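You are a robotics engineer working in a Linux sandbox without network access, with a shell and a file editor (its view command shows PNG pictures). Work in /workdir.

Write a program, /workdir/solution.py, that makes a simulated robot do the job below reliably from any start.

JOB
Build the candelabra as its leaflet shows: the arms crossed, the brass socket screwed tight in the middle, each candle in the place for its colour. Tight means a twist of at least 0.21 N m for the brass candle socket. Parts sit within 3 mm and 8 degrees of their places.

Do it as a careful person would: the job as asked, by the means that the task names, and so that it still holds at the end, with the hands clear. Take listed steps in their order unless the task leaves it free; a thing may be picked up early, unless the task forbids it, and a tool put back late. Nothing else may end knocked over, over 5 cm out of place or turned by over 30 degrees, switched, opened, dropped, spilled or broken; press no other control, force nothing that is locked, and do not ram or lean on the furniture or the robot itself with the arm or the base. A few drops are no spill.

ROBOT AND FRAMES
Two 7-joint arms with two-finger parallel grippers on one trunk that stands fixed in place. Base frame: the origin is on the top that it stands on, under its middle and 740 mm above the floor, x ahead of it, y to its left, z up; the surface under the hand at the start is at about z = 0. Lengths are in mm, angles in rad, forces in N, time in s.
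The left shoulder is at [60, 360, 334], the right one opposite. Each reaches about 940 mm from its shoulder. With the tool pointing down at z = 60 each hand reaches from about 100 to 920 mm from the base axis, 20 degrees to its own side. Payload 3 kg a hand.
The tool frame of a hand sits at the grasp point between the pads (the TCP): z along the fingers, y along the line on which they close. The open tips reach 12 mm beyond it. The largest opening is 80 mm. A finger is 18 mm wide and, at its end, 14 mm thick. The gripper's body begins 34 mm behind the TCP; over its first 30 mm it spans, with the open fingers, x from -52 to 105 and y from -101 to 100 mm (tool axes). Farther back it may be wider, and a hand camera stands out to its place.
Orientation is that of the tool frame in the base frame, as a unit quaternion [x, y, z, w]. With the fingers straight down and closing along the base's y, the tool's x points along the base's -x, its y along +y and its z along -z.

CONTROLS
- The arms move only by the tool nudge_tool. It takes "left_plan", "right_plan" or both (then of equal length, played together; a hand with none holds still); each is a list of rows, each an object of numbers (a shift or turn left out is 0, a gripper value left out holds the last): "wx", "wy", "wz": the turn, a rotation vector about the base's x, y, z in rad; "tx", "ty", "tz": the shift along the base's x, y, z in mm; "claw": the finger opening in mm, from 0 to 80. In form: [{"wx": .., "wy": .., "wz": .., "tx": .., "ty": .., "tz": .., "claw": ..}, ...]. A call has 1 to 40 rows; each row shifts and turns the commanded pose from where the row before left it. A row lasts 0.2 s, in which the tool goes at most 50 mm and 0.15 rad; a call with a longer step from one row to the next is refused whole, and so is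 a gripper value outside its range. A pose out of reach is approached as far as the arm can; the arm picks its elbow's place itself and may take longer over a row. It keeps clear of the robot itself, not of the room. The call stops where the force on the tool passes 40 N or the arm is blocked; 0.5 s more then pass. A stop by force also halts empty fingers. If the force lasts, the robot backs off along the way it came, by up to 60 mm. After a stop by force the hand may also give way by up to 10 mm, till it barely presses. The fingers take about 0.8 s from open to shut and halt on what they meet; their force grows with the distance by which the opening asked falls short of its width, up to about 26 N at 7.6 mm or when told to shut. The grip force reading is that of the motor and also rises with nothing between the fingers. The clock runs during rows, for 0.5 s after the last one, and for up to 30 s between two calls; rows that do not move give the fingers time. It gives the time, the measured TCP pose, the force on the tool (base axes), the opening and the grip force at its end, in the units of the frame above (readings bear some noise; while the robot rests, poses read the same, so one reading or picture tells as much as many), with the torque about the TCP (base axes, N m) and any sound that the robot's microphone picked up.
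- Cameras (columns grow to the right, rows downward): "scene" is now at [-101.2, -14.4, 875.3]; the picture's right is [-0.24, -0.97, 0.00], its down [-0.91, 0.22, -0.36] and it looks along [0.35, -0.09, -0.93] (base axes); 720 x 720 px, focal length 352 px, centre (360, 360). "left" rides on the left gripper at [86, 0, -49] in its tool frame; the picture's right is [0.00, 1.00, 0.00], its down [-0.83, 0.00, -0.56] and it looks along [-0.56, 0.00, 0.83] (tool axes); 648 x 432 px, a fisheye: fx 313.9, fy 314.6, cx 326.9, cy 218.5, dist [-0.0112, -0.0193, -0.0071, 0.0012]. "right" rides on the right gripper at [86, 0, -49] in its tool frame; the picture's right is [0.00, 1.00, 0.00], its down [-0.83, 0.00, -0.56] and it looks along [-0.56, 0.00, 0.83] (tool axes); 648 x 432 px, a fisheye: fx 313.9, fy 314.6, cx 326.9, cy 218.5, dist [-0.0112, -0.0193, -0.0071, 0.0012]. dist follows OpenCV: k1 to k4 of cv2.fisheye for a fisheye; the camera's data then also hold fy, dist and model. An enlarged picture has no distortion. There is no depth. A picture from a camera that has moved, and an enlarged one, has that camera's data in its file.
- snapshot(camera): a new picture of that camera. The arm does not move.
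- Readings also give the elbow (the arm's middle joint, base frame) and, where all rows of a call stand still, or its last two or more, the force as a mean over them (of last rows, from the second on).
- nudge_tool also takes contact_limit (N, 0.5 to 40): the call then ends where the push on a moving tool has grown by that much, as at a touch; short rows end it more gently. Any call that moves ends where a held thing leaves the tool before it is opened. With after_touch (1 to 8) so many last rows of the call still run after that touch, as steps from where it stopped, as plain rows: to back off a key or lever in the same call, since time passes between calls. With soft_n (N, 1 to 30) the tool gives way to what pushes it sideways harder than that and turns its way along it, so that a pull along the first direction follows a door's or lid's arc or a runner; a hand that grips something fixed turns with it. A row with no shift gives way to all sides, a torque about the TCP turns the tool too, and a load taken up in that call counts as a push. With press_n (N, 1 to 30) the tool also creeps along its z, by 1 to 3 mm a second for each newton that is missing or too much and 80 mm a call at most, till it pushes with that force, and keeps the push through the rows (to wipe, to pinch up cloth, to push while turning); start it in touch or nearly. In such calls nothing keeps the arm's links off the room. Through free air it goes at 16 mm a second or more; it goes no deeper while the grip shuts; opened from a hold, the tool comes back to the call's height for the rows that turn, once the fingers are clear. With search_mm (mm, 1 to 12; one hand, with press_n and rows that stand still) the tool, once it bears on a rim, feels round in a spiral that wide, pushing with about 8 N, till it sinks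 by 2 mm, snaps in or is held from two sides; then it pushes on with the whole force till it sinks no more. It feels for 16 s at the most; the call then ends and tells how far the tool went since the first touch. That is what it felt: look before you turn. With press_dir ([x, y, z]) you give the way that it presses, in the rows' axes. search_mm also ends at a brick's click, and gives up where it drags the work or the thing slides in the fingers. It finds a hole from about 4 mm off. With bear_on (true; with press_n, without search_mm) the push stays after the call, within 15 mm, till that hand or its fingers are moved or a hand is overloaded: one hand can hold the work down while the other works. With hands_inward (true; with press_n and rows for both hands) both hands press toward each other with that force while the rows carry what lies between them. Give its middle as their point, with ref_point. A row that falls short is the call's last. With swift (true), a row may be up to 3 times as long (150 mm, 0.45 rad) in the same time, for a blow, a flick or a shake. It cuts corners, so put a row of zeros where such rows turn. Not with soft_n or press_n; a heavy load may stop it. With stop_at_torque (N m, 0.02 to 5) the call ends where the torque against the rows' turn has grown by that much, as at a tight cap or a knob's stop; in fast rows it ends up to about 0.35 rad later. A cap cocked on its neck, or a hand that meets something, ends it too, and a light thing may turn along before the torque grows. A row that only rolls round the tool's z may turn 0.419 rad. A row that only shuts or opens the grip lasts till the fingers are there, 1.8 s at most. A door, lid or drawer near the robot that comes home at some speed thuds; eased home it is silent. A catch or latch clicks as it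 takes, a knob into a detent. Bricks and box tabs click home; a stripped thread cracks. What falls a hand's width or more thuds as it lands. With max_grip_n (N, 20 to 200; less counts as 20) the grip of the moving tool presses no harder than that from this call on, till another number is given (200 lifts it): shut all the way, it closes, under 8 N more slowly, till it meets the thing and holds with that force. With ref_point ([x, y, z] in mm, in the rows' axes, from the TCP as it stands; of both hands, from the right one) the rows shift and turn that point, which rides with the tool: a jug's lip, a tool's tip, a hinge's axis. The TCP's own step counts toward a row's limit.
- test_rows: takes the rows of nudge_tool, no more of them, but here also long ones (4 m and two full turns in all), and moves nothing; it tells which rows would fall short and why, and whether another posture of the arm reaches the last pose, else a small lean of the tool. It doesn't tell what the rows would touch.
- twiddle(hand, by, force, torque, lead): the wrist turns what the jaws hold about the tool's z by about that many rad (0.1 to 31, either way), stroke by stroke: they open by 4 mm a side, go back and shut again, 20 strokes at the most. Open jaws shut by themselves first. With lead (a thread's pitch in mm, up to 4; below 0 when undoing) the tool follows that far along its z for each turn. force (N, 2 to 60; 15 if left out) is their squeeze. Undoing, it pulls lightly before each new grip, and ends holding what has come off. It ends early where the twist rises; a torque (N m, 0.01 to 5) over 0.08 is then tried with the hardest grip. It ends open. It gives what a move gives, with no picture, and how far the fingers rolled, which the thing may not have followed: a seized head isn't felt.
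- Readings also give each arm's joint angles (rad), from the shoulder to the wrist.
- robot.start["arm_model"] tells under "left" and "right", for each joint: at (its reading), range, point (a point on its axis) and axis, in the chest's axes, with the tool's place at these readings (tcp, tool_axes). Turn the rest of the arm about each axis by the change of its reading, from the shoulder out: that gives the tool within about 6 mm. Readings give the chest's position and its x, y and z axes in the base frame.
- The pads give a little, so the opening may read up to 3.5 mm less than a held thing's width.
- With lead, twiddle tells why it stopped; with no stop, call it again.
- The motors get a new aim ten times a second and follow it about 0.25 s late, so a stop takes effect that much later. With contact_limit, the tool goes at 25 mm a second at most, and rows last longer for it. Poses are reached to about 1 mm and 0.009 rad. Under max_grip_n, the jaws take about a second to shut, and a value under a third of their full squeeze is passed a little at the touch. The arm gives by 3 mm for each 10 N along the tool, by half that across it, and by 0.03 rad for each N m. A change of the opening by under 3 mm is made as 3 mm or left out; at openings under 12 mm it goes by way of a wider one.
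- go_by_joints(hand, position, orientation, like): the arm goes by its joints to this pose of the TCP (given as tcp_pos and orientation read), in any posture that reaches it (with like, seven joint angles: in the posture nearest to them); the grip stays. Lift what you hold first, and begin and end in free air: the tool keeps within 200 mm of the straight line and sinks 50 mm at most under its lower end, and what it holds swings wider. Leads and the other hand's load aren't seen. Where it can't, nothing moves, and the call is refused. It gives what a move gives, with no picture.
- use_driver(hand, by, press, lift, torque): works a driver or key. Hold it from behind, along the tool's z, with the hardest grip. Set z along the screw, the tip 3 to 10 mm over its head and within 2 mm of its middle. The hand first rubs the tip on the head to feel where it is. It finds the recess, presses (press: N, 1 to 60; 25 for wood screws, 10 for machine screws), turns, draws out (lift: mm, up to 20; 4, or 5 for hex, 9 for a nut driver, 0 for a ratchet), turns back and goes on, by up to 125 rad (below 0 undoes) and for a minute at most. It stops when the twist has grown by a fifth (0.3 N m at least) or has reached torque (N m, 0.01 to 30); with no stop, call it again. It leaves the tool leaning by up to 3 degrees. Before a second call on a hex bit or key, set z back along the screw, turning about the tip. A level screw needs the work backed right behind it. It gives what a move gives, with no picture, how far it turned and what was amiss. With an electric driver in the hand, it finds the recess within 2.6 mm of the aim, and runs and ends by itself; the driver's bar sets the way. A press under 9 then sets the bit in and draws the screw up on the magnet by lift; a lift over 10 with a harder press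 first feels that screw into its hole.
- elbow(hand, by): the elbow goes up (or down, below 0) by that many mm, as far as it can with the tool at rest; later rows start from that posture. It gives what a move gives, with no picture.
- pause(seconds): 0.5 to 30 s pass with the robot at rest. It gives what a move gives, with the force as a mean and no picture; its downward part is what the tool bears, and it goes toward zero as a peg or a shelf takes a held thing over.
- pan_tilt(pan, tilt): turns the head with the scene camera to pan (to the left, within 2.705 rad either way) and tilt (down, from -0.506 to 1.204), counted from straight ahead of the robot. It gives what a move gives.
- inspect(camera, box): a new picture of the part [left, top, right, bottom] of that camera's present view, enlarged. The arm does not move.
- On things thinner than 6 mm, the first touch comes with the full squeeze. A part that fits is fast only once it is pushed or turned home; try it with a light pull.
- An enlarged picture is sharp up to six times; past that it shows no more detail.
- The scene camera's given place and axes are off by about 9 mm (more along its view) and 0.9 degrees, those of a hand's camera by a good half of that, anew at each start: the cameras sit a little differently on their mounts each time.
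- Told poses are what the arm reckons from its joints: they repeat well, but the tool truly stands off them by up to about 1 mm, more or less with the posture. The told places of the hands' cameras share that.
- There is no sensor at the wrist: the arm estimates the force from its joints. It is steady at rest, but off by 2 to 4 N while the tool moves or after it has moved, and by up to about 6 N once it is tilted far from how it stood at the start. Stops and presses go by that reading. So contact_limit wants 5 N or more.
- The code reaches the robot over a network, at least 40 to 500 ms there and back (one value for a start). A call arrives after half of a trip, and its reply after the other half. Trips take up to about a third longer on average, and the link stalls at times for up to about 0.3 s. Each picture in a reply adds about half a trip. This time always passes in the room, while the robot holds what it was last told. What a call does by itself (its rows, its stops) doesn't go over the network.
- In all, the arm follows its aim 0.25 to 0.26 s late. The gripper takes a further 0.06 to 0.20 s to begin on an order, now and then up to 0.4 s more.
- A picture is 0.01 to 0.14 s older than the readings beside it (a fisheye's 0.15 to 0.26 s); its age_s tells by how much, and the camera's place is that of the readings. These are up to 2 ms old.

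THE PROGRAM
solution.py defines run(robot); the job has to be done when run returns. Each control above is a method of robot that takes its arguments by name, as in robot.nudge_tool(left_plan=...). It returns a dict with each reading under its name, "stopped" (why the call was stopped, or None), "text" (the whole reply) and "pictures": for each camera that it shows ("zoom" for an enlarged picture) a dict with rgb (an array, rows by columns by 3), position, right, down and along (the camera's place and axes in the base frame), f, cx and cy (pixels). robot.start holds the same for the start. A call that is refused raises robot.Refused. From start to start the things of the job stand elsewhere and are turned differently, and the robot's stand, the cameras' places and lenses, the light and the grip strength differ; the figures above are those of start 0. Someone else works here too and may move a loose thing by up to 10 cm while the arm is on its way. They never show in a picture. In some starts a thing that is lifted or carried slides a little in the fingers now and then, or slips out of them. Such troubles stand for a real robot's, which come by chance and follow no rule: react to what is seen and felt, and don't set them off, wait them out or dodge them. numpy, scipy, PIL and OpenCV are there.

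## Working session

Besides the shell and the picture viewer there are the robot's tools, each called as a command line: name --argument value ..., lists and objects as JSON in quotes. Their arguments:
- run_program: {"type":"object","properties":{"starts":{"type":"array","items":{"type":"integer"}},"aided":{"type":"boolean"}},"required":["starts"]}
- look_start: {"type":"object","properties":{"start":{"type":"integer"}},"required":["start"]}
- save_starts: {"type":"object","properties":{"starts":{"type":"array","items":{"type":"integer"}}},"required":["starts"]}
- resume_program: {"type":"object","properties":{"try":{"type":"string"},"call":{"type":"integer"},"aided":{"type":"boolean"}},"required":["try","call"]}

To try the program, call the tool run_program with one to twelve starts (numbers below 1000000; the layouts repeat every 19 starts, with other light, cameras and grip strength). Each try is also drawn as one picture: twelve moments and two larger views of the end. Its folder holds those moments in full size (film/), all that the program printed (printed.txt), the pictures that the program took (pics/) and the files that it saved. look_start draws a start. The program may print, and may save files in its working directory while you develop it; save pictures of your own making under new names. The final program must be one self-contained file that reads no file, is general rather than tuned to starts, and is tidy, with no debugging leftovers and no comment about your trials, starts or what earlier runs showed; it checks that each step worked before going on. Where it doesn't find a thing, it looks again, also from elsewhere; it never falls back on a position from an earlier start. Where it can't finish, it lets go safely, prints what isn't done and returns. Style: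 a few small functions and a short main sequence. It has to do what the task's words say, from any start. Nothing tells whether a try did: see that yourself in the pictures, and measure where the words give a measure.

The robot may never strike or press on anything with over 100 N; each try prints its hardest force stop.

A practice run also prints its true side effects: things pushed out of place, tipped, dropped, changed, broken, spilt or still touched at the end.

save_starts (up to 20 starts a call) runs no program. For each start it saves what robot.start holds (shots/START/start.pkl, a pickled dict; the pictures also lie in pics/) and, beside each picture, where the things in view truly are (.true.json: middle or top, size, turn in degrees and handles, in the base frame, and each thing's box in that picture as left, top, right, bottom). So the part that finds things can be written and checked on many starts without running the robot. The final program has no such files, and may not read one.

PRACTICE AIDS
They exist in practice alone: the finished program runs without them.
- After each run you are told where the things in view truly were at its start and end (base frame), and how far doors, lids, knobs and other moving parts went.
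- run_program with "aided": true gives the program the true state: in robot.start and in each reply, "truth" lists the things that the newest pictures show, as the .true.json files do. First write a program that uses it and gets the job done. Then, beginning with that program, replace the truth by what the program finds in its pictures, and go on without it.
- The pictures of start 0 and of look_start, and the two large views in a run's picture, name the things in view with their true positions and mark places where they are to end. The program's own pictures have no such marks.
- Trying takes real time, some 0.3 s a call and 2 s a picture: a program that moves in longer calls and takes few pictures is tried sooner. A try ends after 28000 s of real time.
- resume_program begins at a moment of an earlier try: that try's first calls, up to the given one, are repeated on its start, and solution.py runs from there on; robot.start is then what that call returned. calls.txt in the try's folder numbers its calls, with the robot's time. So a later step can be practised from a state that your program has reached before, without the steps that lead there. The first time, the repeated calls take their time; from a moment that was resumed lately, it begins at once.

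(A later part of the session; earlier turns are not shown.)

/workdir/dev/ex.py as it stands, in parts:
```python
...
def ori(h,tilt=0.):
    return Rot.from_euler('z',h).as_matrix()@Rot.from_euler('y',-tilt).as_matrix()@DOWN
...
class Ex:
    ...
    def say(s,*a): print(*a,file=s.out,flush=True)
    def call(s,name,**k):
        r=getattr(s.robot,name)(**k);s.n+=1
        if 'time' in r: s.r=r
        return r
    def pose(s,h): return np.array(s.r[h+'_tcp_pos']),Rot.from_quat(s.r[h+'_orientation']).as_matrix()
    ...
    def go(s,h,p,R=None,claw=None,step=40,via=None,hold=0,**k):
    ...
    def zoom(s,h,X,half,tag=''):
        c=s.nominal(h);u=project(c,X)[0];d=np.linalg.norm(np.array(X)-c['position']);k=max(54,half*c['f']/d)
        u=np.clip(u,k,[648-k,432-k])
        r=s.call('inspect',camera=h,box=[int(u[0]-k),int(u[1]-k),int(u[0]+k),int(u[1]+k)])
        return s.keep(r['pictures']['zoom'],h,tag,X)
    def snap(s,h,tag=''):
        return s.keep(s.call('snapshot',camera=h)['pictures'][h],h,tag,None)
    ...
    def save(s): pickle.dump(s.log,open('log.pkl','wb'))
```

run_program --starts '[0]'

```text
start 0: the program ran to its end; ended at 127 s after 113 calls; force stops 0; side effects: none; picture: runs/004_start0/film.png
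truly, at the start (base frame, mm): candelabra foot middle [365.0, -228.0, 67.0], turned -72.0 degrees; long wooden bead middle [294.0, 277.0, 17.0], turned -40.0 degrees; long candle arm middle [254.0, 0.0, 13.0], turned -6.0 degrees; round wooden bead middle [251.0, -154.0, 13.0], turned 72.0 degrees; short candle arm middle [567.0, 180.0, 13.0], turned -128.0 degrees; brass collar middle [514.0, -45.0, 6.0], turned -167.0 degrees; drip pan middle [179.0, -148.0, 5.0], turned 23.0 degrees; drip pan middle [204.0, -335.0, 5.0], turned 81.0 degrees; silver candle socket middle [576.0, -143.0, 20.0], turned 11.0 degrees; drip pan middle [285.0, -600.0, 5.0], turned 72.0 degrees; silver candle socket middle [429.0, -392.0, 20.0], turned -42.0 degrees; silver candle socket middle [331.0, -403.0, 20.0], turned 121.0 degrees; drip pan middle [177.0, -228.0, 5.0], turned -89.0 degrees; red dinner candle middle [452.0, 149.0, 50.0], turned -97.0 degrees; cream dinner candle middle [464.0, 240.0, 50.0], turned -97.0 degrees; cream dinner candle middle [446.0, 104.0, 50.0], turned -97.0 degrees
truly, at the end (base frame, mm): candelabra foot middle [365.0, -228.0, 67.0], turned -72.0 degrees; long wooden bead middle [294.0, 277.0, 17.0], turned -40.0 degrees; long candle arm middle [254.0, 0.0, 13.0], turned -6.0 degrees; round wooden bead middle [251.0, -154.0, 13.0], turned 72.0 degrees; short candle arm middle [567.0, 180.0, 13.0], turned -128.0 degrees; brass collar middle [514.0, -45.0, 6.0], turned -167.0 degrees; drip pan middle [179.0, -148.0, 5.0], turned 23.0 degrees; drip pan middle [204.0, -335.0, 5.0], turned 81.0 degrees; silver candle socket middle [576.0, -143.0, 20.0], turned 11.0 degrees; drip pan middle [285.0, -600.0, 5.0], turned 72.0 degrees; silver candle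 socket middle [429.0, -392.0, 20.0], turned -42.0 degrees; drip pan middle [86.0, -488.0, 5.0], turned 18.0 degrees; silver candle socket middle [331.0, -403.0, 20.0], turned 121.0 degrees; drip pan middle [177.0, -228.0, 5.0], turned -89.0 degrees; silver candle socket middle [220.0, -441.0, 20.0], turned 13.0 degrees; red dinner candle middle [452.0, 149.0, 50.0], turned -97.0 degrees
```

```bash
cd /workdir; cut -c1-150 runs/004_start0/log.txt | sed -n '1,24p'; cat > dev/mont.py <<'E'
import sys,pickle,cv2,numpy as np
def mont(ims,cols,size=None,out='/workdir/dev/a.png'):
    if size: ims=[cv2.resize(im,(size,int(size*im.shape[0]/im.shape[1])),interpolation=cv2.INTER_AREA) for im in ims]
    H=max(i.shape[0] for i in ims);W=max(i.shape[1] for i in ims)
    rows=(len(ims)+cols-1)//cols;m=np.zeros((rows*H,cols*W,3),np.uint8)
    for k,im in enumerate(ims): m[k//cols*H:k//cols*H+im.shape[0],k%cols*W:k%cols*W+im.shape[1]]=im
    cv2.imwrite(out,m[...,::-1])
if __name__=='__main__':
    L=pickle.load(open(sys.argv[1]+'/log.pkl','rb'))
    mont([l['pic']['rgb'] for l in L if l['tag'] in sys.argv[4:]],int(sys.argv[2]),int(sys.argv[3]))
E
python3 dev/mont.py runs/004_start0 4 380 lbead brass larm_hub larm_end; cp dev/a.png dev/b.png;  python3 dev/mont.py runs/004_start0 4 380 collar pan stem foot
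```

```text
1 right go [ 592 -301  450] err [-0.5 -0.4  0.1] [ 0.    -0.002  0.   ] F [-0.3, 0.3, 2.3] gap 79.9 0.1 q [0.075, -0.091, 0.033, 1.869, 0.003, 1.361, 
2 right go [ 300 -600  400] err [ 0.   0.9 -0.5] [ 0.002 -0.002  0.   ] F [-0.2, -0.1, -0.2] gap 79.9 0.0 q [-0.258, -0.778, -0.417, 2.531, -0.291, 1.
3 left go [400 184 300] err [-0.2  0.7 -0.2] [ 0.    -0.004  0.   ] F [3.4, -1.1, -0.3] gap 79.9 0.0 q [0.316, -0.48, 0.157, 2.637, 0.086, 0.976, 0.40
4 left go [399.8 184.7 299.8] err [0.5 0.2 0. ] [0.    0.004 0.   ] F [3.2, -1.0, -0.4] gap 79.9 0.1 q [0.314, -0.476, 0.157, 2.634, 0.086, 0.981, 0.4
5 left go [295.5 227.  180. ] err [-0.1  -0.72 -0.6 ] [-0.0013 -0.0071 -0.0045] F [1.9, -0.1, -1.0] gap 79.9 0.0 q [1.271, -0.935, -1.021, 3.037, -0.9
6 left go [295.5 227.  100. ] err [ 0.2  -1.02 67.5 ] [ 0.0028  0.0029 -0.0017] F [1.3, 0.3, -2.4] gap 79.9 0.1 q [1.323, -0.923, -1.103, 3.028, -1.02
8 left go [256.3 290.4 100. ] err [ 39.3  -64.37  67.7 ] [ 7.0000e-04  4.2000e-03 -1.2017e+00] F [1.4, 0.2, -2.6] gap 79.9 0.0 q [1.321, -0.923, -1.10
10 left go [326.7 314.9 130. ] err [-30.65 -87.76  37.6 ] [-2.1000e-03  4.7000e-03 -2.3819e+00] F [0.8, 0.2, -2.7] gap 79.9 0.1 q [1.314, -0.923, -1.1
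12 left go [248.3 224.  100. ] err [47.72  3.11 67.6 ] [-2.1000e-03  4.7000e-03 -2.3819e+00] F [0.7, 0.0, -2.6] gap 79.9 0.1 q [1.316, -0.923, -1.1, 3
15 left go [296.  227.1 180. ] err [-0.5  0.  -0.2] [-0.0015  0.0014 -0.0028] F [1.8, -0.5, -2.4] gap 79.9 0.1 q [1.297, -0.963, -1.052, 3.026, -0.984
16 left go [379.3 308.1 180. ] err [-0.24  0.3  -0.1 ] [-0.0006 -0.0044  0.0012] F [1.1, -0.6, -0.1] gap 79.9 0.0 q [1.19, -0.892, -1.216, 2.866, -1.0
17 left go [379.3 308.1 100. ] err [ 0.96 -0.9   0.  ] [ 0.0039  0.0021 -0.0016] F [0.9, -0.4, -0.1] gap 79.9 0.1 q [1.428, -0.374, -1.513, 2.883, -0.
19 left go [322.  355.7 100. ] err [-1.11  0.54  0.  ] [ 0.004  -0.      0.0046] F [2.7, -0.3, -0.8] gap 79.9 0.1 q [-0.984, -0.744, 1.468, 3.032, 1.3
21 left go [380.9 401.3 130. ] err [ 0.71 -0.5  -0.1 ] [ 0.005  -0.0039 -0.0041] F [1.3, 0.3, -0.1] gap 79.9 0.0 q [-1.307, -0.878, 1.47, 2.855, 1.25,
23 left go [335.6 290.2 100. ] err [-0.36  0.31  0.2 ] [-0.0011 -0.0055 -0.0024] F [1.7, -0.3, 0.3] gap 79.9 0.0 q [-0.874, -0.904, 1.564, 2.955, 1.42
26 left go [335.2 290.5 180. ] err [-0.3 -0.5 -0.2] [-0.0028  0.0005 -0.    ] F [1.5, 0.2, -0.9] gap 79.9 0.1 q [-0.675, -1.08, 1.185, 2.976, 1.117, 1
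27 left go [221.6 -38.1 180. ] err [ 69.93 199.06   0.  ] [-2.0000e-04 -5.1000e-03 -1.7056e+00] F [1.1, -0.2, -0.3] gap 79.9 0.1 q [-0.496, -1.724, 1.
28 left go [221.6 -38.1 100. ] err [ 70.13 199.16  80.  ] [-8.1000e-03  1.3000e-03 -1.7082e+00] F [1.2, -0.4, -0.3] gap 79.9 0.1 q [-0.506, -1.719, 1.
30 left go [235.   35.2 100. ] err [ 58.08 126.69  79.9 ] [-0.0095 -0.0045 -2.8966] F [1.1, -1.0, -0.7] gap 79.9 0.0 q [-0.511, -1.717, 1.384, 2.864, 
32 left go [303.6   6.2 130. ] err [ 0.48  0.54 -0.2 ] [-0.0005  0.008  -0.0034] F [2.1, 0.4, -0.3] gap 79.9 0.0 q [-0.604, -0.874, 1.67, 2.529, 1.192
34 left go [184.5  -8.6 100. ] err [0.27 0.32 0.3 ] [ 0.0041 -0.0017  0.0026] F [1.0, 0.6, 0.6] gap 79.9 0.1 q [-0.319, -0.632, 1.763, 2.662, 1.126, 0
37 left go [184.8  -8.3 180. ] err [-0.1 -0.1 -0.7] [-0.002  -0.0001 -0.002 ] F [1.9, -0.8, -0.7] gap 79.9 0.1 q [-0.014, -0.707, 1.358, 2.676, 0.937,
38 left go [328.2 -53.6 180. ] err [ 0.28  0.24 -0.4 ] [-0.003   0.0052 -0.0025] F [-0.1, 0.1, -0.4] gap 79.9 0.1 q [-0.967, -0.209, 1.974, 2.403, 0.3
39 left go [328.2 -53.6 100. ] err [ 0.18  1.14 -0.1 ] [ 0.002  -0.0035  0.002 ] F [1.7, -0.6, 1.4] gap 79.9 0.0 q [-1.206, -0.44, 2.269, 2.388, 0.653
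```

View /workdir/dev/b.png

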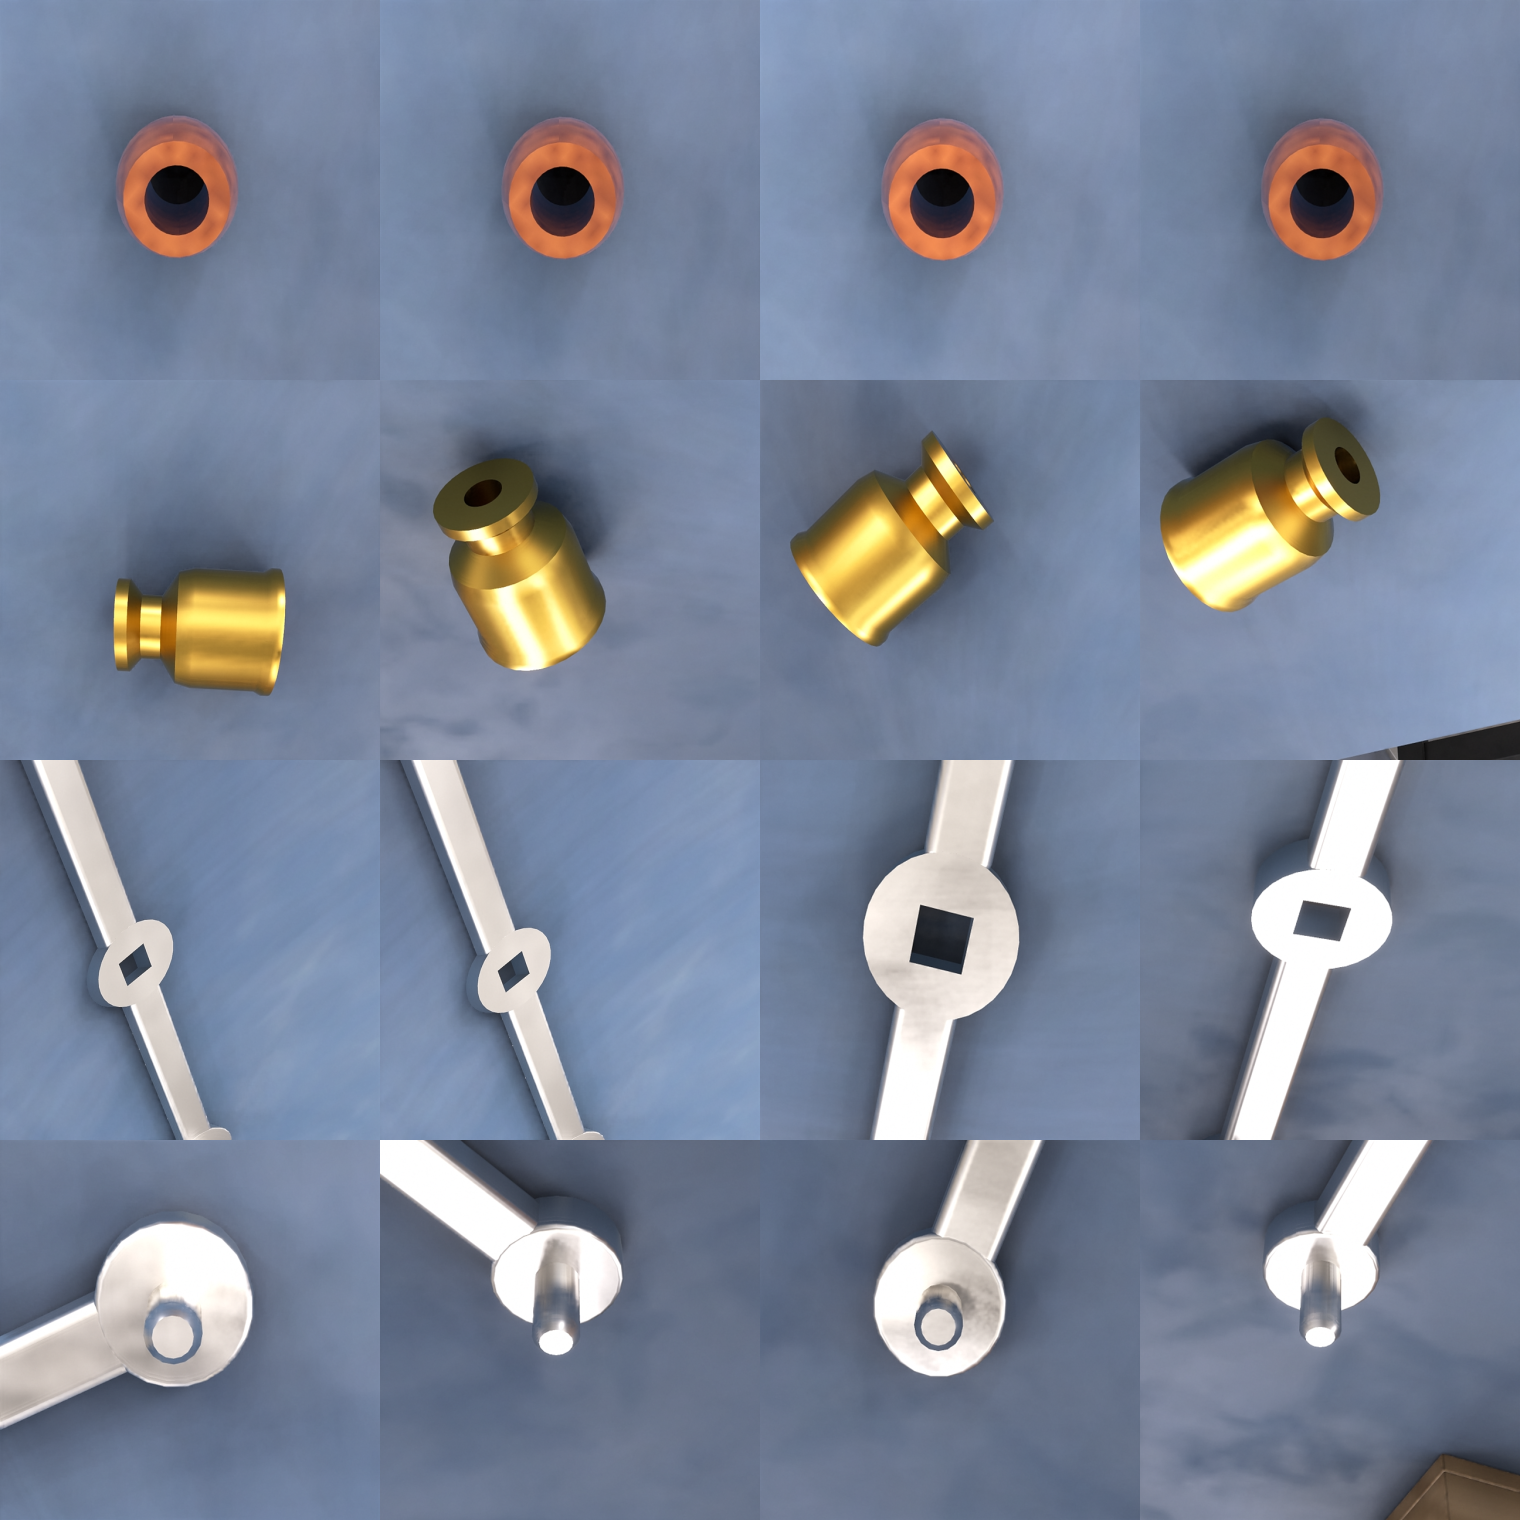

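View /workdir/dev/a.png

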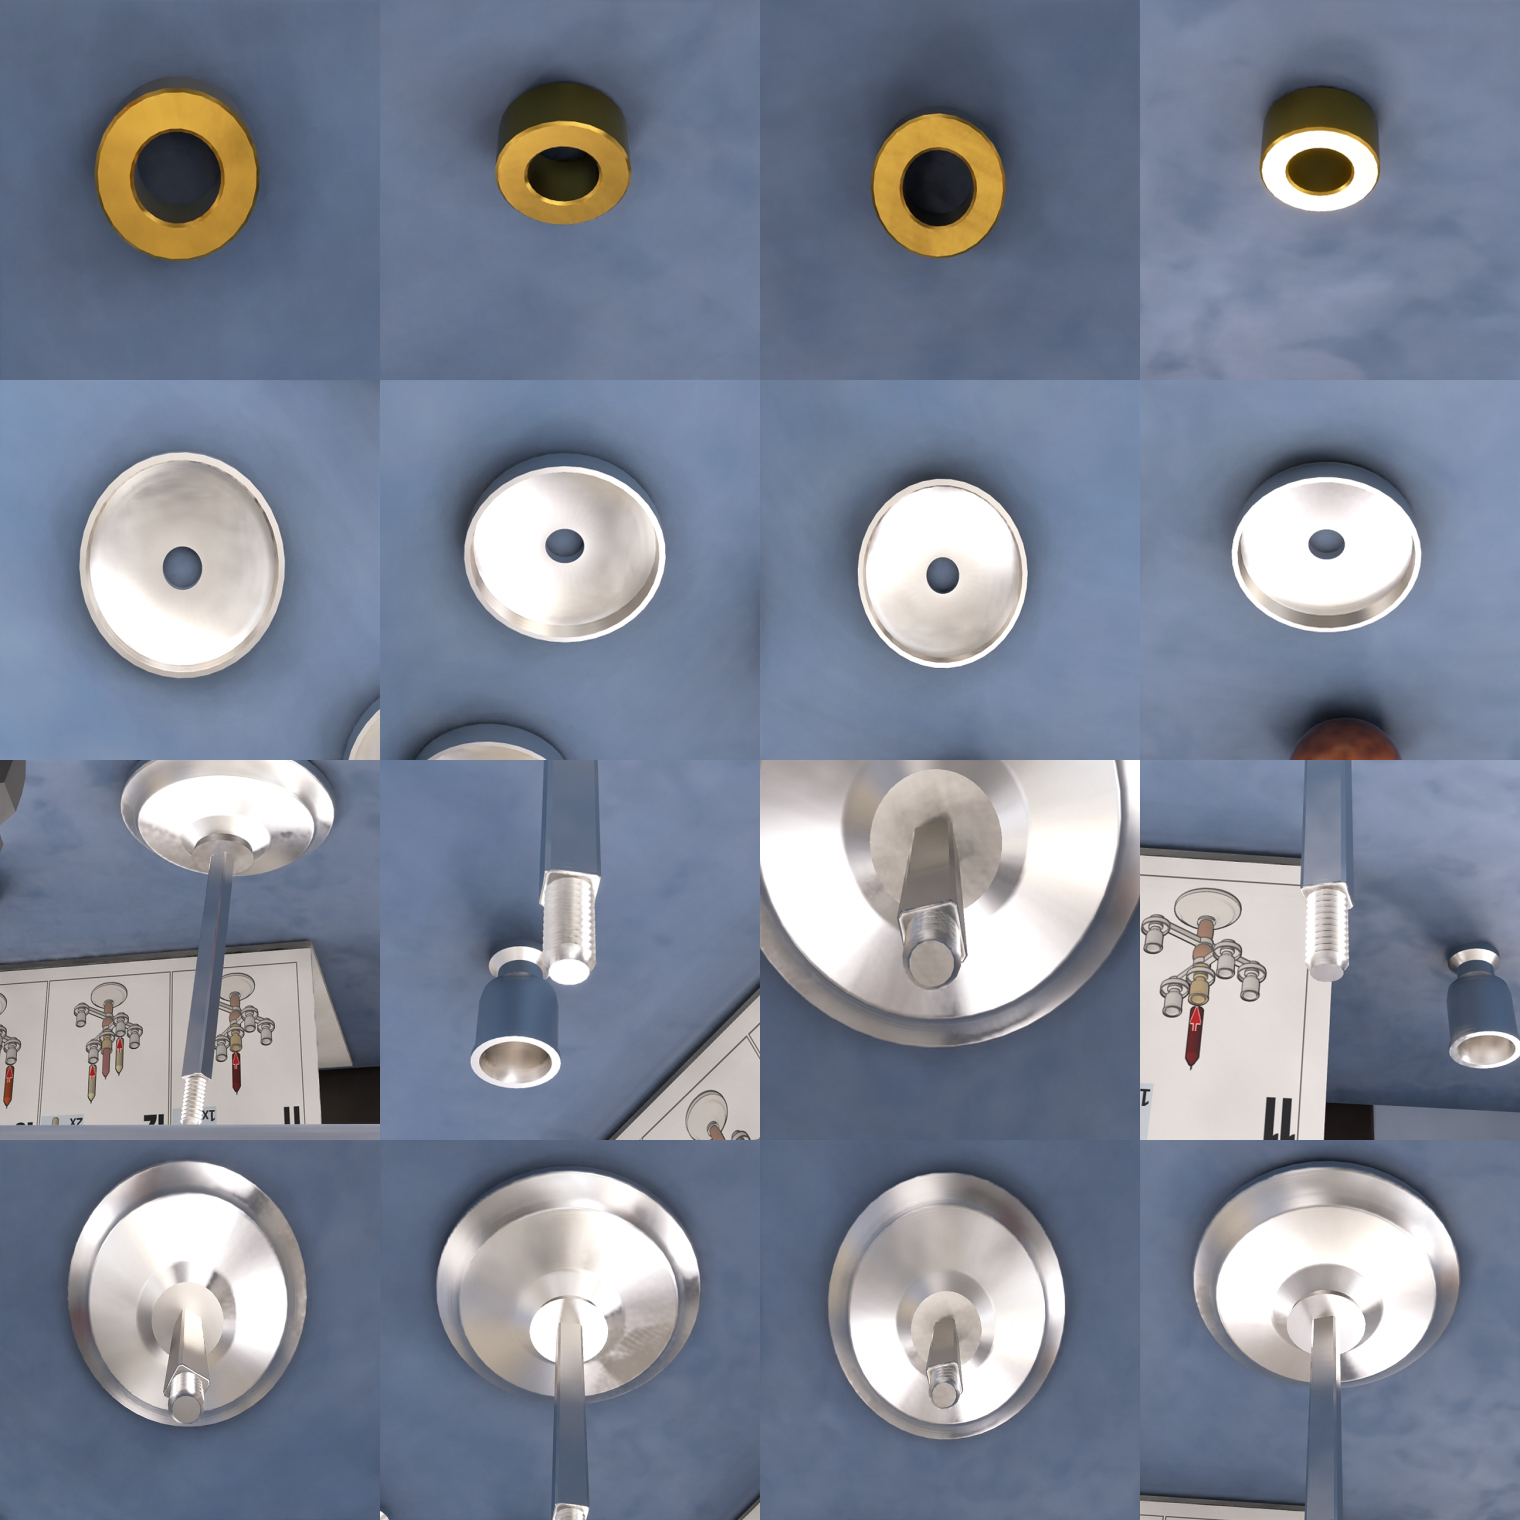

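```bash
cd /workdir; cat > dev/geo.py <<'E'
import numpy as np, pickle, cv2
from scipy.spatial.transform import Rotation as Rot
from scipy.optimize import least_squares
from scipy.ndimage import map_coordinates
def camera(p,m):
    A=np.stack([p['right'],p['down'],p['along']],1);u,_,v=np.linalg.svd(A);A=u@v
    return p['position']+A@m[:3],A@Rot.from_rotvec(m[3:6]).as_matrix()
def proj(p,m,X):
    C,A=camera(p,m);c=(X-C)@A
    return np.stack([p['cx']+p['f']*c[:,0]/c[:,2],p['cy']+p['f']*c[:,1]/c[:,2]],1)
def ray(p,m,uv):
    C,A=camera(p,m);uv=np.atleast_2d(uv)
    d=np.c_[(uv[:,0]-p['cx'])/p['f'],(uv[:,1]-p['cy'])/p['f'],np.ones(len(uv))]@A.T
    return C,d/np.linalg.norm(d,axis=1)[:,None]
def onz(p,m,uv,z):
    C,d=ray(p,m,uv);return C+d*((z-C[2])/d[:,2])[:,None]
def circle(c,r,z,n=60):
    a=np.arange(n)*2*np.pi/n
    return np.c_[c[0]+r*np.cos(a),c[1]+r*np.sin(a),np.full(n,z)],np.c_[-np.sin(a),np.cos(a),0*a]
def find(p,m,P,T,w):
    if 'img' not in p: p['img']=cv2.GaussianBlur(p['rgb'].astype(np.float32),(0,0),1.2)
    u=proj(p,m,P);t=proj(p,m,P+.01*T)-u;t/=np.linalg.norm(t,axis=1)[:,None];n=np.c_[t[:,1],-t[:,0]]
    s=np.arange(-w-1,w+1.01,.5);g=u[:,None]+s[None,:,None]*n[:,None]
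    v=cv2.remap(p['img'],g[...,0].astype(np.float32),g[...,1].astype(np.float32),cv2.INTER_CUBIC,borderMode=cv2.BORDER_REPLICATE)
    G=np.linalg.norm(v[:,2:]-v[:,:-2],axis=2);s=s[1:-1]
    k=np.clip(np.argmax(G*np.exp(-(s/w)**2),1),1,len(s)-2);i=np.arange(len(k))
    a,b,c=G[i,k-1],G[i,k],G[i,k+1];ok=(b>=a)&(b>=c)&(b>4)
    off=s[k]+.5*np.clip(.5*(a-c)/np.minimum(a-2*b+c,-1e-6),-1,1)
    return u+off[:,None]*n,n,ok
def ortho(p,m,c,z,half,res=.1):
    g=np.arange(-half,half,res);X,Y=np.meshgrid(c[0]+g,c[1]-g)
    u=proj(p,m,np.c_[X.ravel(),Y.ravel(),np.full(X.size,z)]).reshape(*X.shape,2).astype(np.float32)
    return cv2.remap(p['rgb'],u[...,0],u[...,1],cv2.INTER_LINEAR)
E
cat > dev/ba1.py <<'E'
import sys;sys.path.insert(0,'dev')
from geo import *
L=pickle.load(open('runs/004_start0/log.pkl','rb'))
# dark hole centres for a first guess of the mount
def hole(p,u0):
    g=cv2.cvtColor(p['rgb'],cv2.COLOR_RGB2GRAY)
    b=(p['rgb'][...,0]>150).astype(np.uint8)
    n,lab,st,ce=cv2.connectedComponentsWithStats(1-b)
    c=[k for k in range(1,n) if 800<st[k,4]<30000 and st[k,0]>0 and st[k,1]>0]
    k=min(c,key=lambda k:np.linalg.norm(ce[k]-u0));return ce[k]
obs=[]
for tag,z in(('pan',3),('collar',12),('larm_hub',10),('lbead',34),('rbead',26)):
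    for l in L:
        if l['tag']==tag and tag!='rbead':
            X=np.array([*l['X'][:2],z]);obs.append((l['pic'],tag,X,hole(l['pic'],proj(l['pic'],np.zeros(6),X[None])[0])))
def f(m): return np.concatenate([(proj(p,m,X[None])[0]-u)*np.linalg.norm(X-p['position'])/p['f'] for p,t,X,u in obs])
r=least_squares(f,np.zeros(6),loss='soft_l1');print(r.x,r.fun.round(1));m0=r.x
np.save('dev/m0.npy',m0)
from mont import mont
ims=[]
for tag,z,h in(('pan',9,25),('collar',12,15),('larm_hub',10,15),('larm_end',25,15),('lbead',34,15),('rbead',26,19),('stem',134,10),('foot',18,60)):
    l=[l for l in L if l['tag']==tag][2]
    im=ortho(l['pic'],m0,l['X'],z,h,2*h/380)[:380,:380].copy()
    for k in np.arange(-(h//5)*5,h,5):
        x=int((k+h)/(2*h)*380);cv2.line(im,(x,0),(x,8),(255,0,0));cv2.line(im,(0,x),(8,x),(255,0,0))
    ims.append(im)
mont(ims,4)
E
python3 dev/ba1.py
```

```text
[ 3.24649312e+00  7.51908273e+00 -1.56011922e+00  7.14061105e-03
 -7.34061301e-03  1.98223694e-04] [ 0.5  0.2 -0.1  0.1  0.4  0.1 -0.5 -0.2  0.6  0.  -0.5 -0.2 -0.4 -0.4
 -0.3 -0.1 -0.3 -0.4  0.1 -0.1 -0.4  1.   0.2  0.6  1.2  0.2  0.1 -0.1
  0.  -0.1 -0.1 -0.1]
```

View /workdir/dev/a.png

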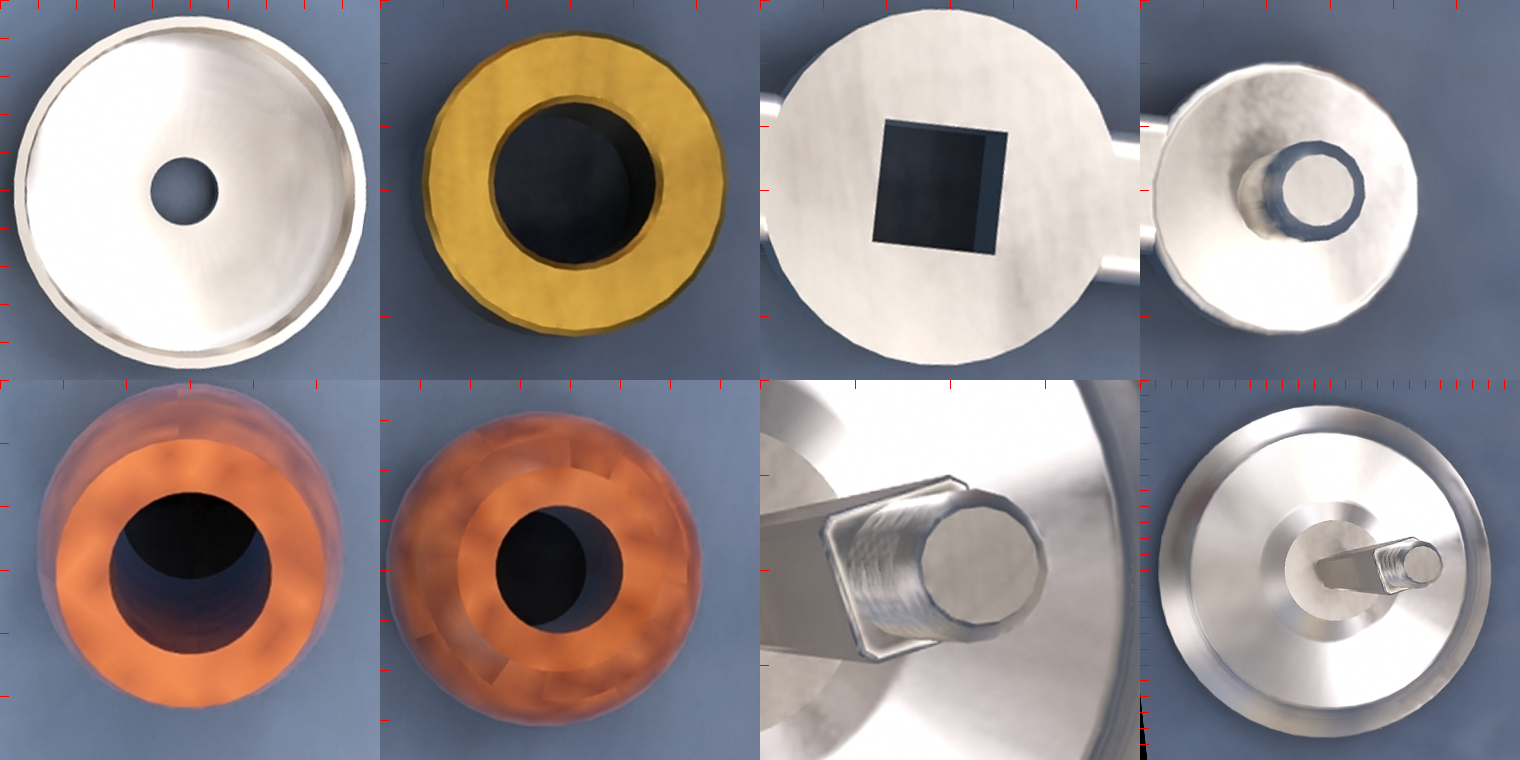

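```bash
cd /workdir; cat > dev/ba2.py <<'E'
import sys;sys.path.insert(0,'dev')
from geo import *
from mont import mont
np.set_printoptions(suppress=True,precision=3,linewidth=160)
L=pickle.load(open('runs/004_start0/log.pkl','rb'));m0=np.load('dev/m0.npy')
M={'pan':([179,-148],[(23,9),(21.6,9),(4.45,2.5)]),'collar':([514.3,-44.6],[(11.5,12),(6.9,12)]),'larm_hub':([253.6,.2],[(14,10)]),
'larm_end':([353.0,-10.],[(2.8,25)]),'lbead':([294,277],[(6.4,34),(10.6,34)]),'rbead':([251,-154],[(6.4,26),(10.2,26)]),'stem':([365,-228],[(3,134)])}
tags=list(M);x0=[*m0,0];idx={}
for t in tags: idx[t]=len(x0);x0+=M[t][0]+[v for c in M[t][1] for v in c]
views=[l for l in L if l['tag'] in M]
views=[v for i,v in enumerate(views) if not(v['tag']=='stem' and views[i-1]['tag']!='stem')]
nv=len(x0);x0=np.array(x0+[0]*3*len(views),float);x=x0.copy()
def pts(x,k):
    t=views[k]['tag'];i=idx[t];c=[circle(x[i:i+2],*x[i+2+2*j:i+4+2*j],48) for j in range(len(M[t][1]))]
    return np.vstack([a for a,b in c])+x[nv+3*k:nv+3*k+3],np.vstack([b for a,b in c])
def P(x,k): p=dict(views[k]['pic']);p['f']*=1+x[6];return p
for w in (10,8,5,3,3):
    obs=[find(views[k]['pic'],x[:6],*pts(x,k),w) for k in range(len(views))]
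    def f(x):
        r=[]
        for k,(u,n,ok) in enumerate(obs):
            p=views[k]['pic'];r.append((((proj(p,x[:6],pts(x,k)[0])-u)*n).sum(1))[ok])
        return np.r_[np.concatenate(r),x[nv:]*3,x[6]*1e4,(x[idx['pan']+3]-9)*10]
    r=least_squares(f,x,loss='cauchy',f_scale=w/5,x_scale='jac',max_nfev=8);x=r.x
    print(w,np.median(abs(r.fun)),x[:7]*[1,1,1,1e3,1e3,1e3,1])
for t in tags: print(t,x[idx[t]:idx[t]+2+2*len(M[t][1])])
for k,v in enumerate(views): print(v['tag'],x[nv+3*k:nv+3*k+3],np.round(v['r']['left_joint angles'],2))
np.save('dev/m1.npy',x[:6])
E
time python3 dev/ba2.py
```

```text
10 0.45723912144037093 [ 3.259  7.498 -1.544  7.214 -7.306  0.667 -0.   ]
8 0.23347373970411422 [ 3.264  7.497 -1.531  7.209 -7.286  0.788 -0.   ]
5 0.19036767679568084 [ 3.263  7.496 -1.531  7.208 -7.288  0.777 -0.   ]
3 0.12485653648459932 [ 3.113  7.272 -1.534  5.843 -6.628  4.484  0.   ]
3 0.13386563509934452 [ 3.113  7.272 -1.534  5.843 -6.626  4.488  0.   ]
pan [ 179.134 -147.976   23.135    9.008   21.749    9.003    4.56     2.951]
collar [514.101 -44.592  11.464  12.466   6.825  12.471]
larm_hub [252.799   0.085  14.013  10.195]
larm_end [352.609 -10.545   2.823  24.979]
lbead [294.262 276.88    6.377  34.462  10.566  34.473]
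rbead [ 250.56  -153.56     6.343   26.83    10.165   26.861]
stem [ 364.891 -227.747    3.093  134.153]
lbead [-1.083  0.141 -0.052] [ 1.32 -0.92 -1.1   3.03 -1.03  0.98 -0.34]
lbead [-0.028 -0.081 -0.061] [ 1.32 -0.92 -1.1   3.03 -1.03  0.98 -0.34]
lbead [ 0.072 -0.049 -0.062] [ 1.31 -0.92 -1.1   3.03 -1.03  0.98 -0.33]
lbead [ 0.147 -0.026 -0.039] [ 1.32 -0.92 -1.1   3.03 -1.03  0.98 -0.33]
larm_hub [-0.062 -0.11  -0.057] [-0.51 -1.72  1.38  2.87  1.43  1.77  2.07]
larm_hub [ 0.275  0.004 -0.046] [-0.51 -1.72  1.38  2.86  1.43  1.77  2.08]
larm_hub [ 0.324  0.473 -0.024] [-0.6  -0.87  1.67  2.53  1.19  0.97  0.28]
larm_hub [ 0.065 -0.577  0.261] [-0.32 -0.63  1.76  2.66  1.13  0.7   0.6 ]
larm_end [-0.211 -0.783 -4.063] [-1.21 -0.44  2.27  2.39  0.65  0.56 -1.56]
larm_end [ 0.172  0.222 -0.15 ] [-0.95 -0.45  1.98  2.56  0.86  0.55 -0.6 ]
larm_end [-0.185  0.296  0.206] [-1.02 -0.71  1.86  2.35  1.    0.84  0.43]
larm_end [ 0.891 -0.069  0.272] [-0.73 -0.69  1.9   2.47  1.09  0.75  0.61]
collar [-0.012 -0.031  0.191] [-1.66 -0.74  2.4   1.87  0.68  0.8  -1.54]
collar [-0.05   0.087 -0.178] [-1.45 -0.73  2.17  2.1   0.88  0.79 -0.57]
collar [-0.109  0.317  1.457] [-1.54 -0.94  2.04  1.84  0.99  1.05  0.55]
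collar [ 0.298 -0.162 -0.14 ] [-1.27 -0.91  2.05  2.01  1.05  0.93  0.67]
rbead [-0.187 -0.06  -0.14 ] [-1.03 -0.42  2.31  2.13  0.45  0.77 -1.43]
rbead [-0.15  -0.136 -0.052] [-0.74 -0.36  1.97  2.34  0.52  0.72 -0.37]
rbead [-0.666  0.152  0.037] [-0.82 -0.65  1.85  2.08  0.75  1.01  0.62]
rbead [ 0.006  0.036 -0.083] [-0.54 -0.64  1.85  2.24  0.82  0.9   0.76]
pan [-0.12   0.021  0.346] [-0.83 -0.35  2.26  2.23  0.42  0.73 -1.4 ]
pan [ 0.125 -0.086 -0.077] [-0.5  -0.27  1.87  2.44  0.42  0.66 -0.3 ]
pan [-0.065  0.235  0.27 ] [-0.61 -0.57  1.8   2.18  0.7   0.95  0.64]
pan [ 0.444  0.503 -0.148] [-0.47 -0.32  1.96  2.37  0.48  0.7   0.99]
stem [-0.522 -0.044  0.103] [-1.3  -0.59  2.32  1.9   0.55  0.89 -0.35]
stem [ 0.157  0.006 -0.32 ] [-1.36 -0.8   2.16  1.6   0.71  1.13  0.74]
stem [-0.065 -0.172 -0.138] [-1.16 -0.69  2.24  1.83  0.65  0.95  0.91]
real	0m8.542s
user	0m9.814s
sys	0m0.300s
```

```bash
cd /workdir; cat > dev/kin.py <<'E'
import numpy as np
SIDE={'left':1,'right':-1}
LO=np.array([-2.862,-1.728,-2.862,0.105,-2.862,-0.576,-3.648]);HI=np.array([2.862,1.728,2.862,3.037,2.862,3.124,2.077])
UPPER=np.array([82.5,0,316]);FORE=np.array([-82.5,0,384]);WRIST=np.array([-88.,0,207]);SH=np.array([60.,-360,334])
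def rz(a):
    c,s=np.cos(a),np.sin(a);o=0*c
    return np.moveaxis(np.array([[c,-s,o],[s,c,o],[o,o,o+1]]),(0,1),(-2,-1))
def ry(a):
    c,s=np.cos(a),np.sin(a);o=0*c
    return np.moveaxis(np.array([[c,o,s],[o,o+1,o],[-s,o,c]]),(0,1),(-2,-1))
def fk(hand,q):
    q=np.moveaxis(np.asarray(q,float),-1,0);m=np.array([1,-SIDE[hand],1])
    R3=rz(q[0])@ry(q[1])@rz(q[2]);R4=R3@ry(q[3]);R6=R4@rz(q[4])@ry(q[5]);R=R6@rz(q[6])
    E=SH+R3@UPPER;W=E+R4@FORE;p=W+R6@WRIST
    return p*m,R*np.outer(m,m),E*m,W*m
def ik(hand,p,R,q7=np.arange(-3.6,2.05,.04)):
    m=np.array([1,-SIDE[hand],1]);p=p*m;R=R*np.outer(m,m)
    R6=R@rz(-q7);d=p-R6@WRIST-SH
    a,b=np.linalg.norm(UPPER),np.linalg.norm(FORE)
    with np.errstate(invalid='ignore'):
        q4=np.arccos(((d**2).sum(1)-a*a-b*b)/(2*a*b))+np.arctan2(82.5,316)+np.arctan2(82.5,384)
        v4=ry(-q4)@UPPER+FORE;v6=np.einsum('nji,nj->ni',R6,d);s=np.arcsin(-v6[:,1]/v4[:,0])
    out=[]
    for q5 in (s,np.pi-s):
        q6=np.arctan2(v4[:,0]*np.cos(q5),v4[:,2])-np.arctan2(v6[:,0],v6[:,2])
        R3=R6@ry(-q6)@rz(-q5)@ry(-q4)
        for k in (1,-1):
            out.append(np.c_[np.arctan2(k*R3[:,1,2],k*R3[:,0,2]),k*np.arccos(np.clip(R3[:,2,2],-1,1)),np.arctan2(k*R3[:,2,1],-k*R3[:,2,0]),q4,q5,q6,q7])
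    q=np.vstack(out);q=(q-LO)%(2*np.pi)+LO
    return q[(q<=HI).all(1)]
if __name__=='__main__':
    import pickle;from ex import ori
    np.set_printoptions(suppress=True,precision=2,linewidth=160)
    for l in pickle.load(open('/workdir/runs/004_start0/log.pkl','rb'))[::12]:
        for h in SIDE:
            q=l['r'][h+'_joint angles'];p,R,E,W=fk(h,q);s=ik(h,p,R,np.array([q[6]]))
            print(h,p-l['r'][h+'_tcp_pos'],E-l['r'][h+'_elbow'],np.abs(s-q).max(1).min())
    for d in (110,130,160,190,220,250,280,320):
      for z in(10,130):
        best=None
        for h in np.arange(-3,3.2,.25):
            s=ik('right',np.array([60+d,-360,z]),ori(h))
            if len(s):
                mg=np.minimum(s-LO,HI-s).min(1);E=fk('right',s)[2];k=np.argmax(np.minimum(mg,.15)+E[:,2]*3e-4)
                sc=min(mg[k],.15)+E[k,2]*3e-4
                if best is None or sc>best[0]:best=(sc,h,s[k],E[k])
        print(d,z,best[1:] if best else None)
E
cd dev; python3 kin.py
```

```text
left [ 0.15  0.02 -0.06] [ 0.19 -0.52  0.45] 6.661338147750939e-16
right [-0.43 -0.02 -0.15] [ 0.07  0.39 -0.42] 4.440892098500626e-16
left [ 0.02  0.14 -0.06] [-0.06 -0.18 -0.37] 5.551115123125783e-16
right [-0.25 -0.01 -0.13] [ 0.11  0.46 -0.39] 4.440892098500626e-16
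left [ 0.22  0.77 -0.05] [0.09 0.33 0.28] 4.440892098500626e-16
right [-0.08  0.31 -0.13] [ 0.01 -0.54 -0.19] 4.440892098500626e-16
left [ 0.13 -0.13  0.68] [0.18 0.42 0.28] 4.440892098500626e-16
right [-0.18  0.31 -0.13] [-0.19 -0.64 -0.19] 4.440892098500626e-16
left [0.42 0.06 0.06] [-0.18 -0.16  0.36] 3.885780586188048e-16
right [-0.08  0.31 -0.13] [-0.19 -0.64 -0.19] 4.440892098500626e-16
110 10 (np.float64(-2.25), array([ 0.48,  0.32, -0.18,  3.01,  2.83,  0.19, -0.28]), array([ 222.76, -292.19,  608.91]))
110 130 None
130 10 (np.float64(2.5), array([ 0.44,  0.32, -0.16,  2.96,  2.78,  0.14,  1.28]), array([ 226.1 , -297.22,  608.1 ]))
130 130 (np.float64(-2.5), array([ 2.6 ,  0.31, -2.77,  3.04, -2.86, -0.41, -1.08]), array([  56.65, -322.88,  658.46]))
160 10 (np.float64(-2.75), array([ 0.37,  0.33, -0.11,  2.89,  2.7 ,  0.08,  0.32]), array([ 231.68, -302.89,  605.9 ]))
160 130 (np.float64(1.5), array([ 2.34,  0.25, -2.51,  2.95, -2.78, -0.42,  1.12]), array([  85.46, -316.67,  656.7 ]))
190 10 (np.float64(-3.0), array([-0.62,  0.34,  0.24,  2.88, -2.32,  0.11, -1.36]), array([ 218.71, -450.18,  604.82]))
190 130 (np.float64(1.5), array([ 2.03,  0.21, -2.19,  2.86, -2.72, -0.44,  1.08]), array([ 111.24, -312.42,  653.02]))
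220 10 (np.float64(-3.0), array([-0.6 ,  0.35,  0.22,  2.84, -2.11,  0.09, -1.56]), array([ 222.15, -448.74,  603.25]))
220 130 (np.float64(1.75), array([ 1.7 ,  0.18, -1.84,  2.77, -2.74, -0.45,  0.88]), array([ 134.59, -315.44,  648.82]))
250 10 (np.float64(-1.25), array([ 0.52,  0.36, -0.16,  2.81,  1.9 ,  0.06, -0.28]), array([ 228.49, -279.32,  601.89]))
250 130 (np.float64(1.0), array([ 1.3 ,  0.17, -1.42,  2.67, -2.76, -0.48,  1.68]), array([ 156.56, -317.88,  643.14]))
280 10 (np.float64(-2.0), array([-0.21,  0.37,  0.45,  2.89,  1.1 , -0.18,  1.12]), array([ 247.29, -363.27,  601.53]))
280 130 (np.float64(1.25), array([ 0.94,  0.19, -1.05,  2.57, -2.79, -0.5 ,  1.48]), array([ 177.43, -320.22,  636.14]))
320 10 (np.float64(-1.25), array([ 0.  ,  0.33,  0.05,  2.89,  0.23, -0.08,  1.08]), array([ 240.56, -354.8 ,  606.09]))
320 130 (np.float64(-2.75), array([-2.03,  0.66,  1.77,  2.89, -1.09,  0.74, -2.8 ]), array([  52.  , -557.13,  594.27]))
```

```bash
cd /workdir; cat >> dev/ex.py <<'E'
import kin
def best(h,p,R,near=None):
    s=kin.ik(h,np.array(p,float),R,np.arange(-3.6,2.05,.01));mg=np.minimum(s-kin.LO,kin.HI-s).min(1);E=kin.fk(h,s)[2]
    sc=np.minimum(mg,.15)*2+E[:,2]*1e-3-.05*np.abs(s[:,[2,4]]).sum(1)
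    if near is not None: sc=sc-np.abs(s-near).sum(1)
    return s[np.argmax(sc)]
def joints(s,h,p,R,q=None):
    if q is None:q=best(h,p,R)
    t0=s.r['time'];w=time.time();q0=s.r[h+'_joint angles']
    try: r=s.call('go_by_joints',hand=h,position=[float(v) for v in p],orientation=Rot.from_matrix(R).as_quat().tolist(),like=[float(v) for v in q])
    except s.robot.Refused as x: s.say('REFUSED',p,x);return None
    p1,R1=s.pose(h)
    s.say(s.n,h,'joints',np.round(p,1),'err',np.round(p1-p,2),np.round(Rot.from_matrix(R1@R.T).as_rotvec(),4),'dq',np.round(r[h+'_joint angles']-q,2),'t',round(r['time']-t0,1),round(time.time()-w,1),'max',np.abs(q-q0).max().round(2),r['stopped'],[l for l in r['text'].split('\n') if not l.startswith(('left','right','chest','head','time'))])
    return r
Ex.joints=joints
E
cat > solution.py <<'E'
import sys; sys.path.insert(0,'/workdir/dev')
from ex import *
def run(robot):
    e=Ex(robot)
    e.go('right',[592,-301,400]); e.joints('right',[400,-560,300],ori(-.5))
    X=np.array([179,-148,5.]);h=-1.35
    p=np.array([179,-148,60.])
    e.joints('left',p+[0,0,60],ori(h))
    e.go('left',p,ori(h));e.zoom('left',X,30,'rep');e.zoom('left',X,30,'rep')
    e.call('pause',seconds=1);e.zoom('left',X,30,'rep')
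    for d in ([.3,0,0],[.3,0,0],[.3,0,0],[-.3,0,0],[-.3,0,0],[-.3,0,0],[0,.5,0],[0,.5,0],[0,-.5,0],[0,-.5,0],[0,0,0],[0,0,0],[1,0,0],[-1,0,0],[10,0,0],[-10,0,0],[0,10,0],[0,-10,0],[0,0,20],[0,0,-20],[0,0,-30],[0,0,30]):
        p0,R0=e.pose('left')
        r=e.call('nudge_tool',left_plan=[dict(tx=d[0],ty=d[1],tz=d[2]),dict(tx=0)])
        p1,R1=e.pose('left');c=e.zoom('left',X,30,'rep')
        e.say('step',d,np.round(p1-p0,2),'abs',np.round(p1-p,2),'cam',c['position'],c['along'],r['left_ft_force'])
    for dh in (-1.5,-.75,.75,1.5,0):
        e.go('left',p,ori(h+dh),hold=1);e.zoom('left',X,30,'rot')
    e.joints('left',[300,100,250],ori(-1.57))
    # near-base postures
    for X,hh in (([86,-488,5],None),([220,-441,20],None)):
        a=np.arctan2(X[1]+360,X[0]-60)
        for dh in (2.6,):
            p=np.array([X[0],X[1],100.]);R=ori(a+dh)
            if e.joints('right',p,R) is None: continue
            e.say(e.r['right_joint angles'])
            e.zoom('right',X,40,'near');e.snap('scene','scene')
            e.go('right',p-[0,0,45],R);e.zoom('right',X,40,'near')
            e.go('right',p,R)
    e.joints('right',[400,-100,200],ori(0))
    e.joints('left',[400,200,150],ori(-1.57,.98));e.snap('left','hand')
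    e.go('right',[400,-100,200],ori(1.57));e.snap('left','hand')
    e.go('right',[400,-100,200],ori(1.57),claw=20,hold=4);e.snap('left','hand');e.snap('right','hand')
    e.save()
E
```

```text
(no output)
```

run_program --starts '[0]'

```text
start 0: the program ran to its end; ended at 59 s after 73 calls; force stops 0; side effects: none; picture: runs/005_start0/film.png
truly, at the start (base frame, mm): candelabra foot middle [365.0, -228.0, 67.0], turned -72.0 degrees; long wooden bead middle [294.0, 277.0, 17.0], turned -40.0 degrees; long candle arm middle [254.0, 0.0, 13.0], turned -6.0 degrees; round wooden bead middle [251.0, -154.0, 13.0], turned 72.0 degrees; short candle arm middle [567.0, 180.0, 13.0], turned -128.0 degrees; brass collar middle [514.0, -45.0, 6.0], turned -167.0 degrees; drip pan middle [179.0, -148.0, 5.0], turned 23.0 degrees; drip pan middle [204.0, -335.0, 5.0], turned 81.0 degrees; silver candle socket middle [576.0, -143.0, 20.0], turned 11.0 degrees; drip pan middle [285.0, -600.0, 5.0], turned 72.0 degrees; silver candle socket middle [429.0, -392.0, 20.0], turned -42.0 degrees; silver candle socket middle [331.0, -403.0, 20.0], turned 121.0 degrees; drip pan middle [177.0, -228.0, 5.0], turned -89.0 degrees; red dinner candle middle [452.0, 149.0, 50.0], turned -97.0 degrees; cream dinner candle middle [464.0, 240.0, 50.0], turned -97.0 degrees; cream dinner candle middle [446.0, 104.0, 50.0], turned -97.0 degrees
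truly, at the end (base frame, mm): candelabra foot middle [365.0, -228.0, 67.0], turned -72.0 degrees; long wooden bead middle [294.0, 277.0, 17.0], turned -40.0 degrees; long candle arm middle [254.0, 0.0, 13.0], turned -6.0 degrees; round wooden bead middle [251.0, -154.0, 13.0], turned 72.0 degrees; short candle arm middle [567.0, 180.0, 13.0], turned -128.0 degrees; brass collar middle [514.0, -45.0, 6.0], turned -167.0 degrees; drip pan middle [179.0, -148.0, 5.0], turned 23.0 degrees; drip pan middle [204.0, -335.0, 5.0], turned 81.0 degrees; silver candle socket middle [576.0, -143.0, 20.0], turned 11.0 degrees; drip pan middle [285.0, -600.0, 5.0], turned 72.0 degrees; silver candle socket middle [429.0, -392.0, 20.0], turned -42.0 degrees; drip pan middle [86.0, -488.0, 5.0], turned 18.0 degrees; silver candle socket middle [331.0, -403.0, 20.0], turned 121.0 degrees; drip pan middle [177.0, -228.0, 5.0], turned -89.0 degrees; silver candle socket middle [220.0, -441.0, 20.0], turned 13.0 degrees; red dinner candle middle [452.0, 149.0, 50.0], turned -97.0 degrees
```

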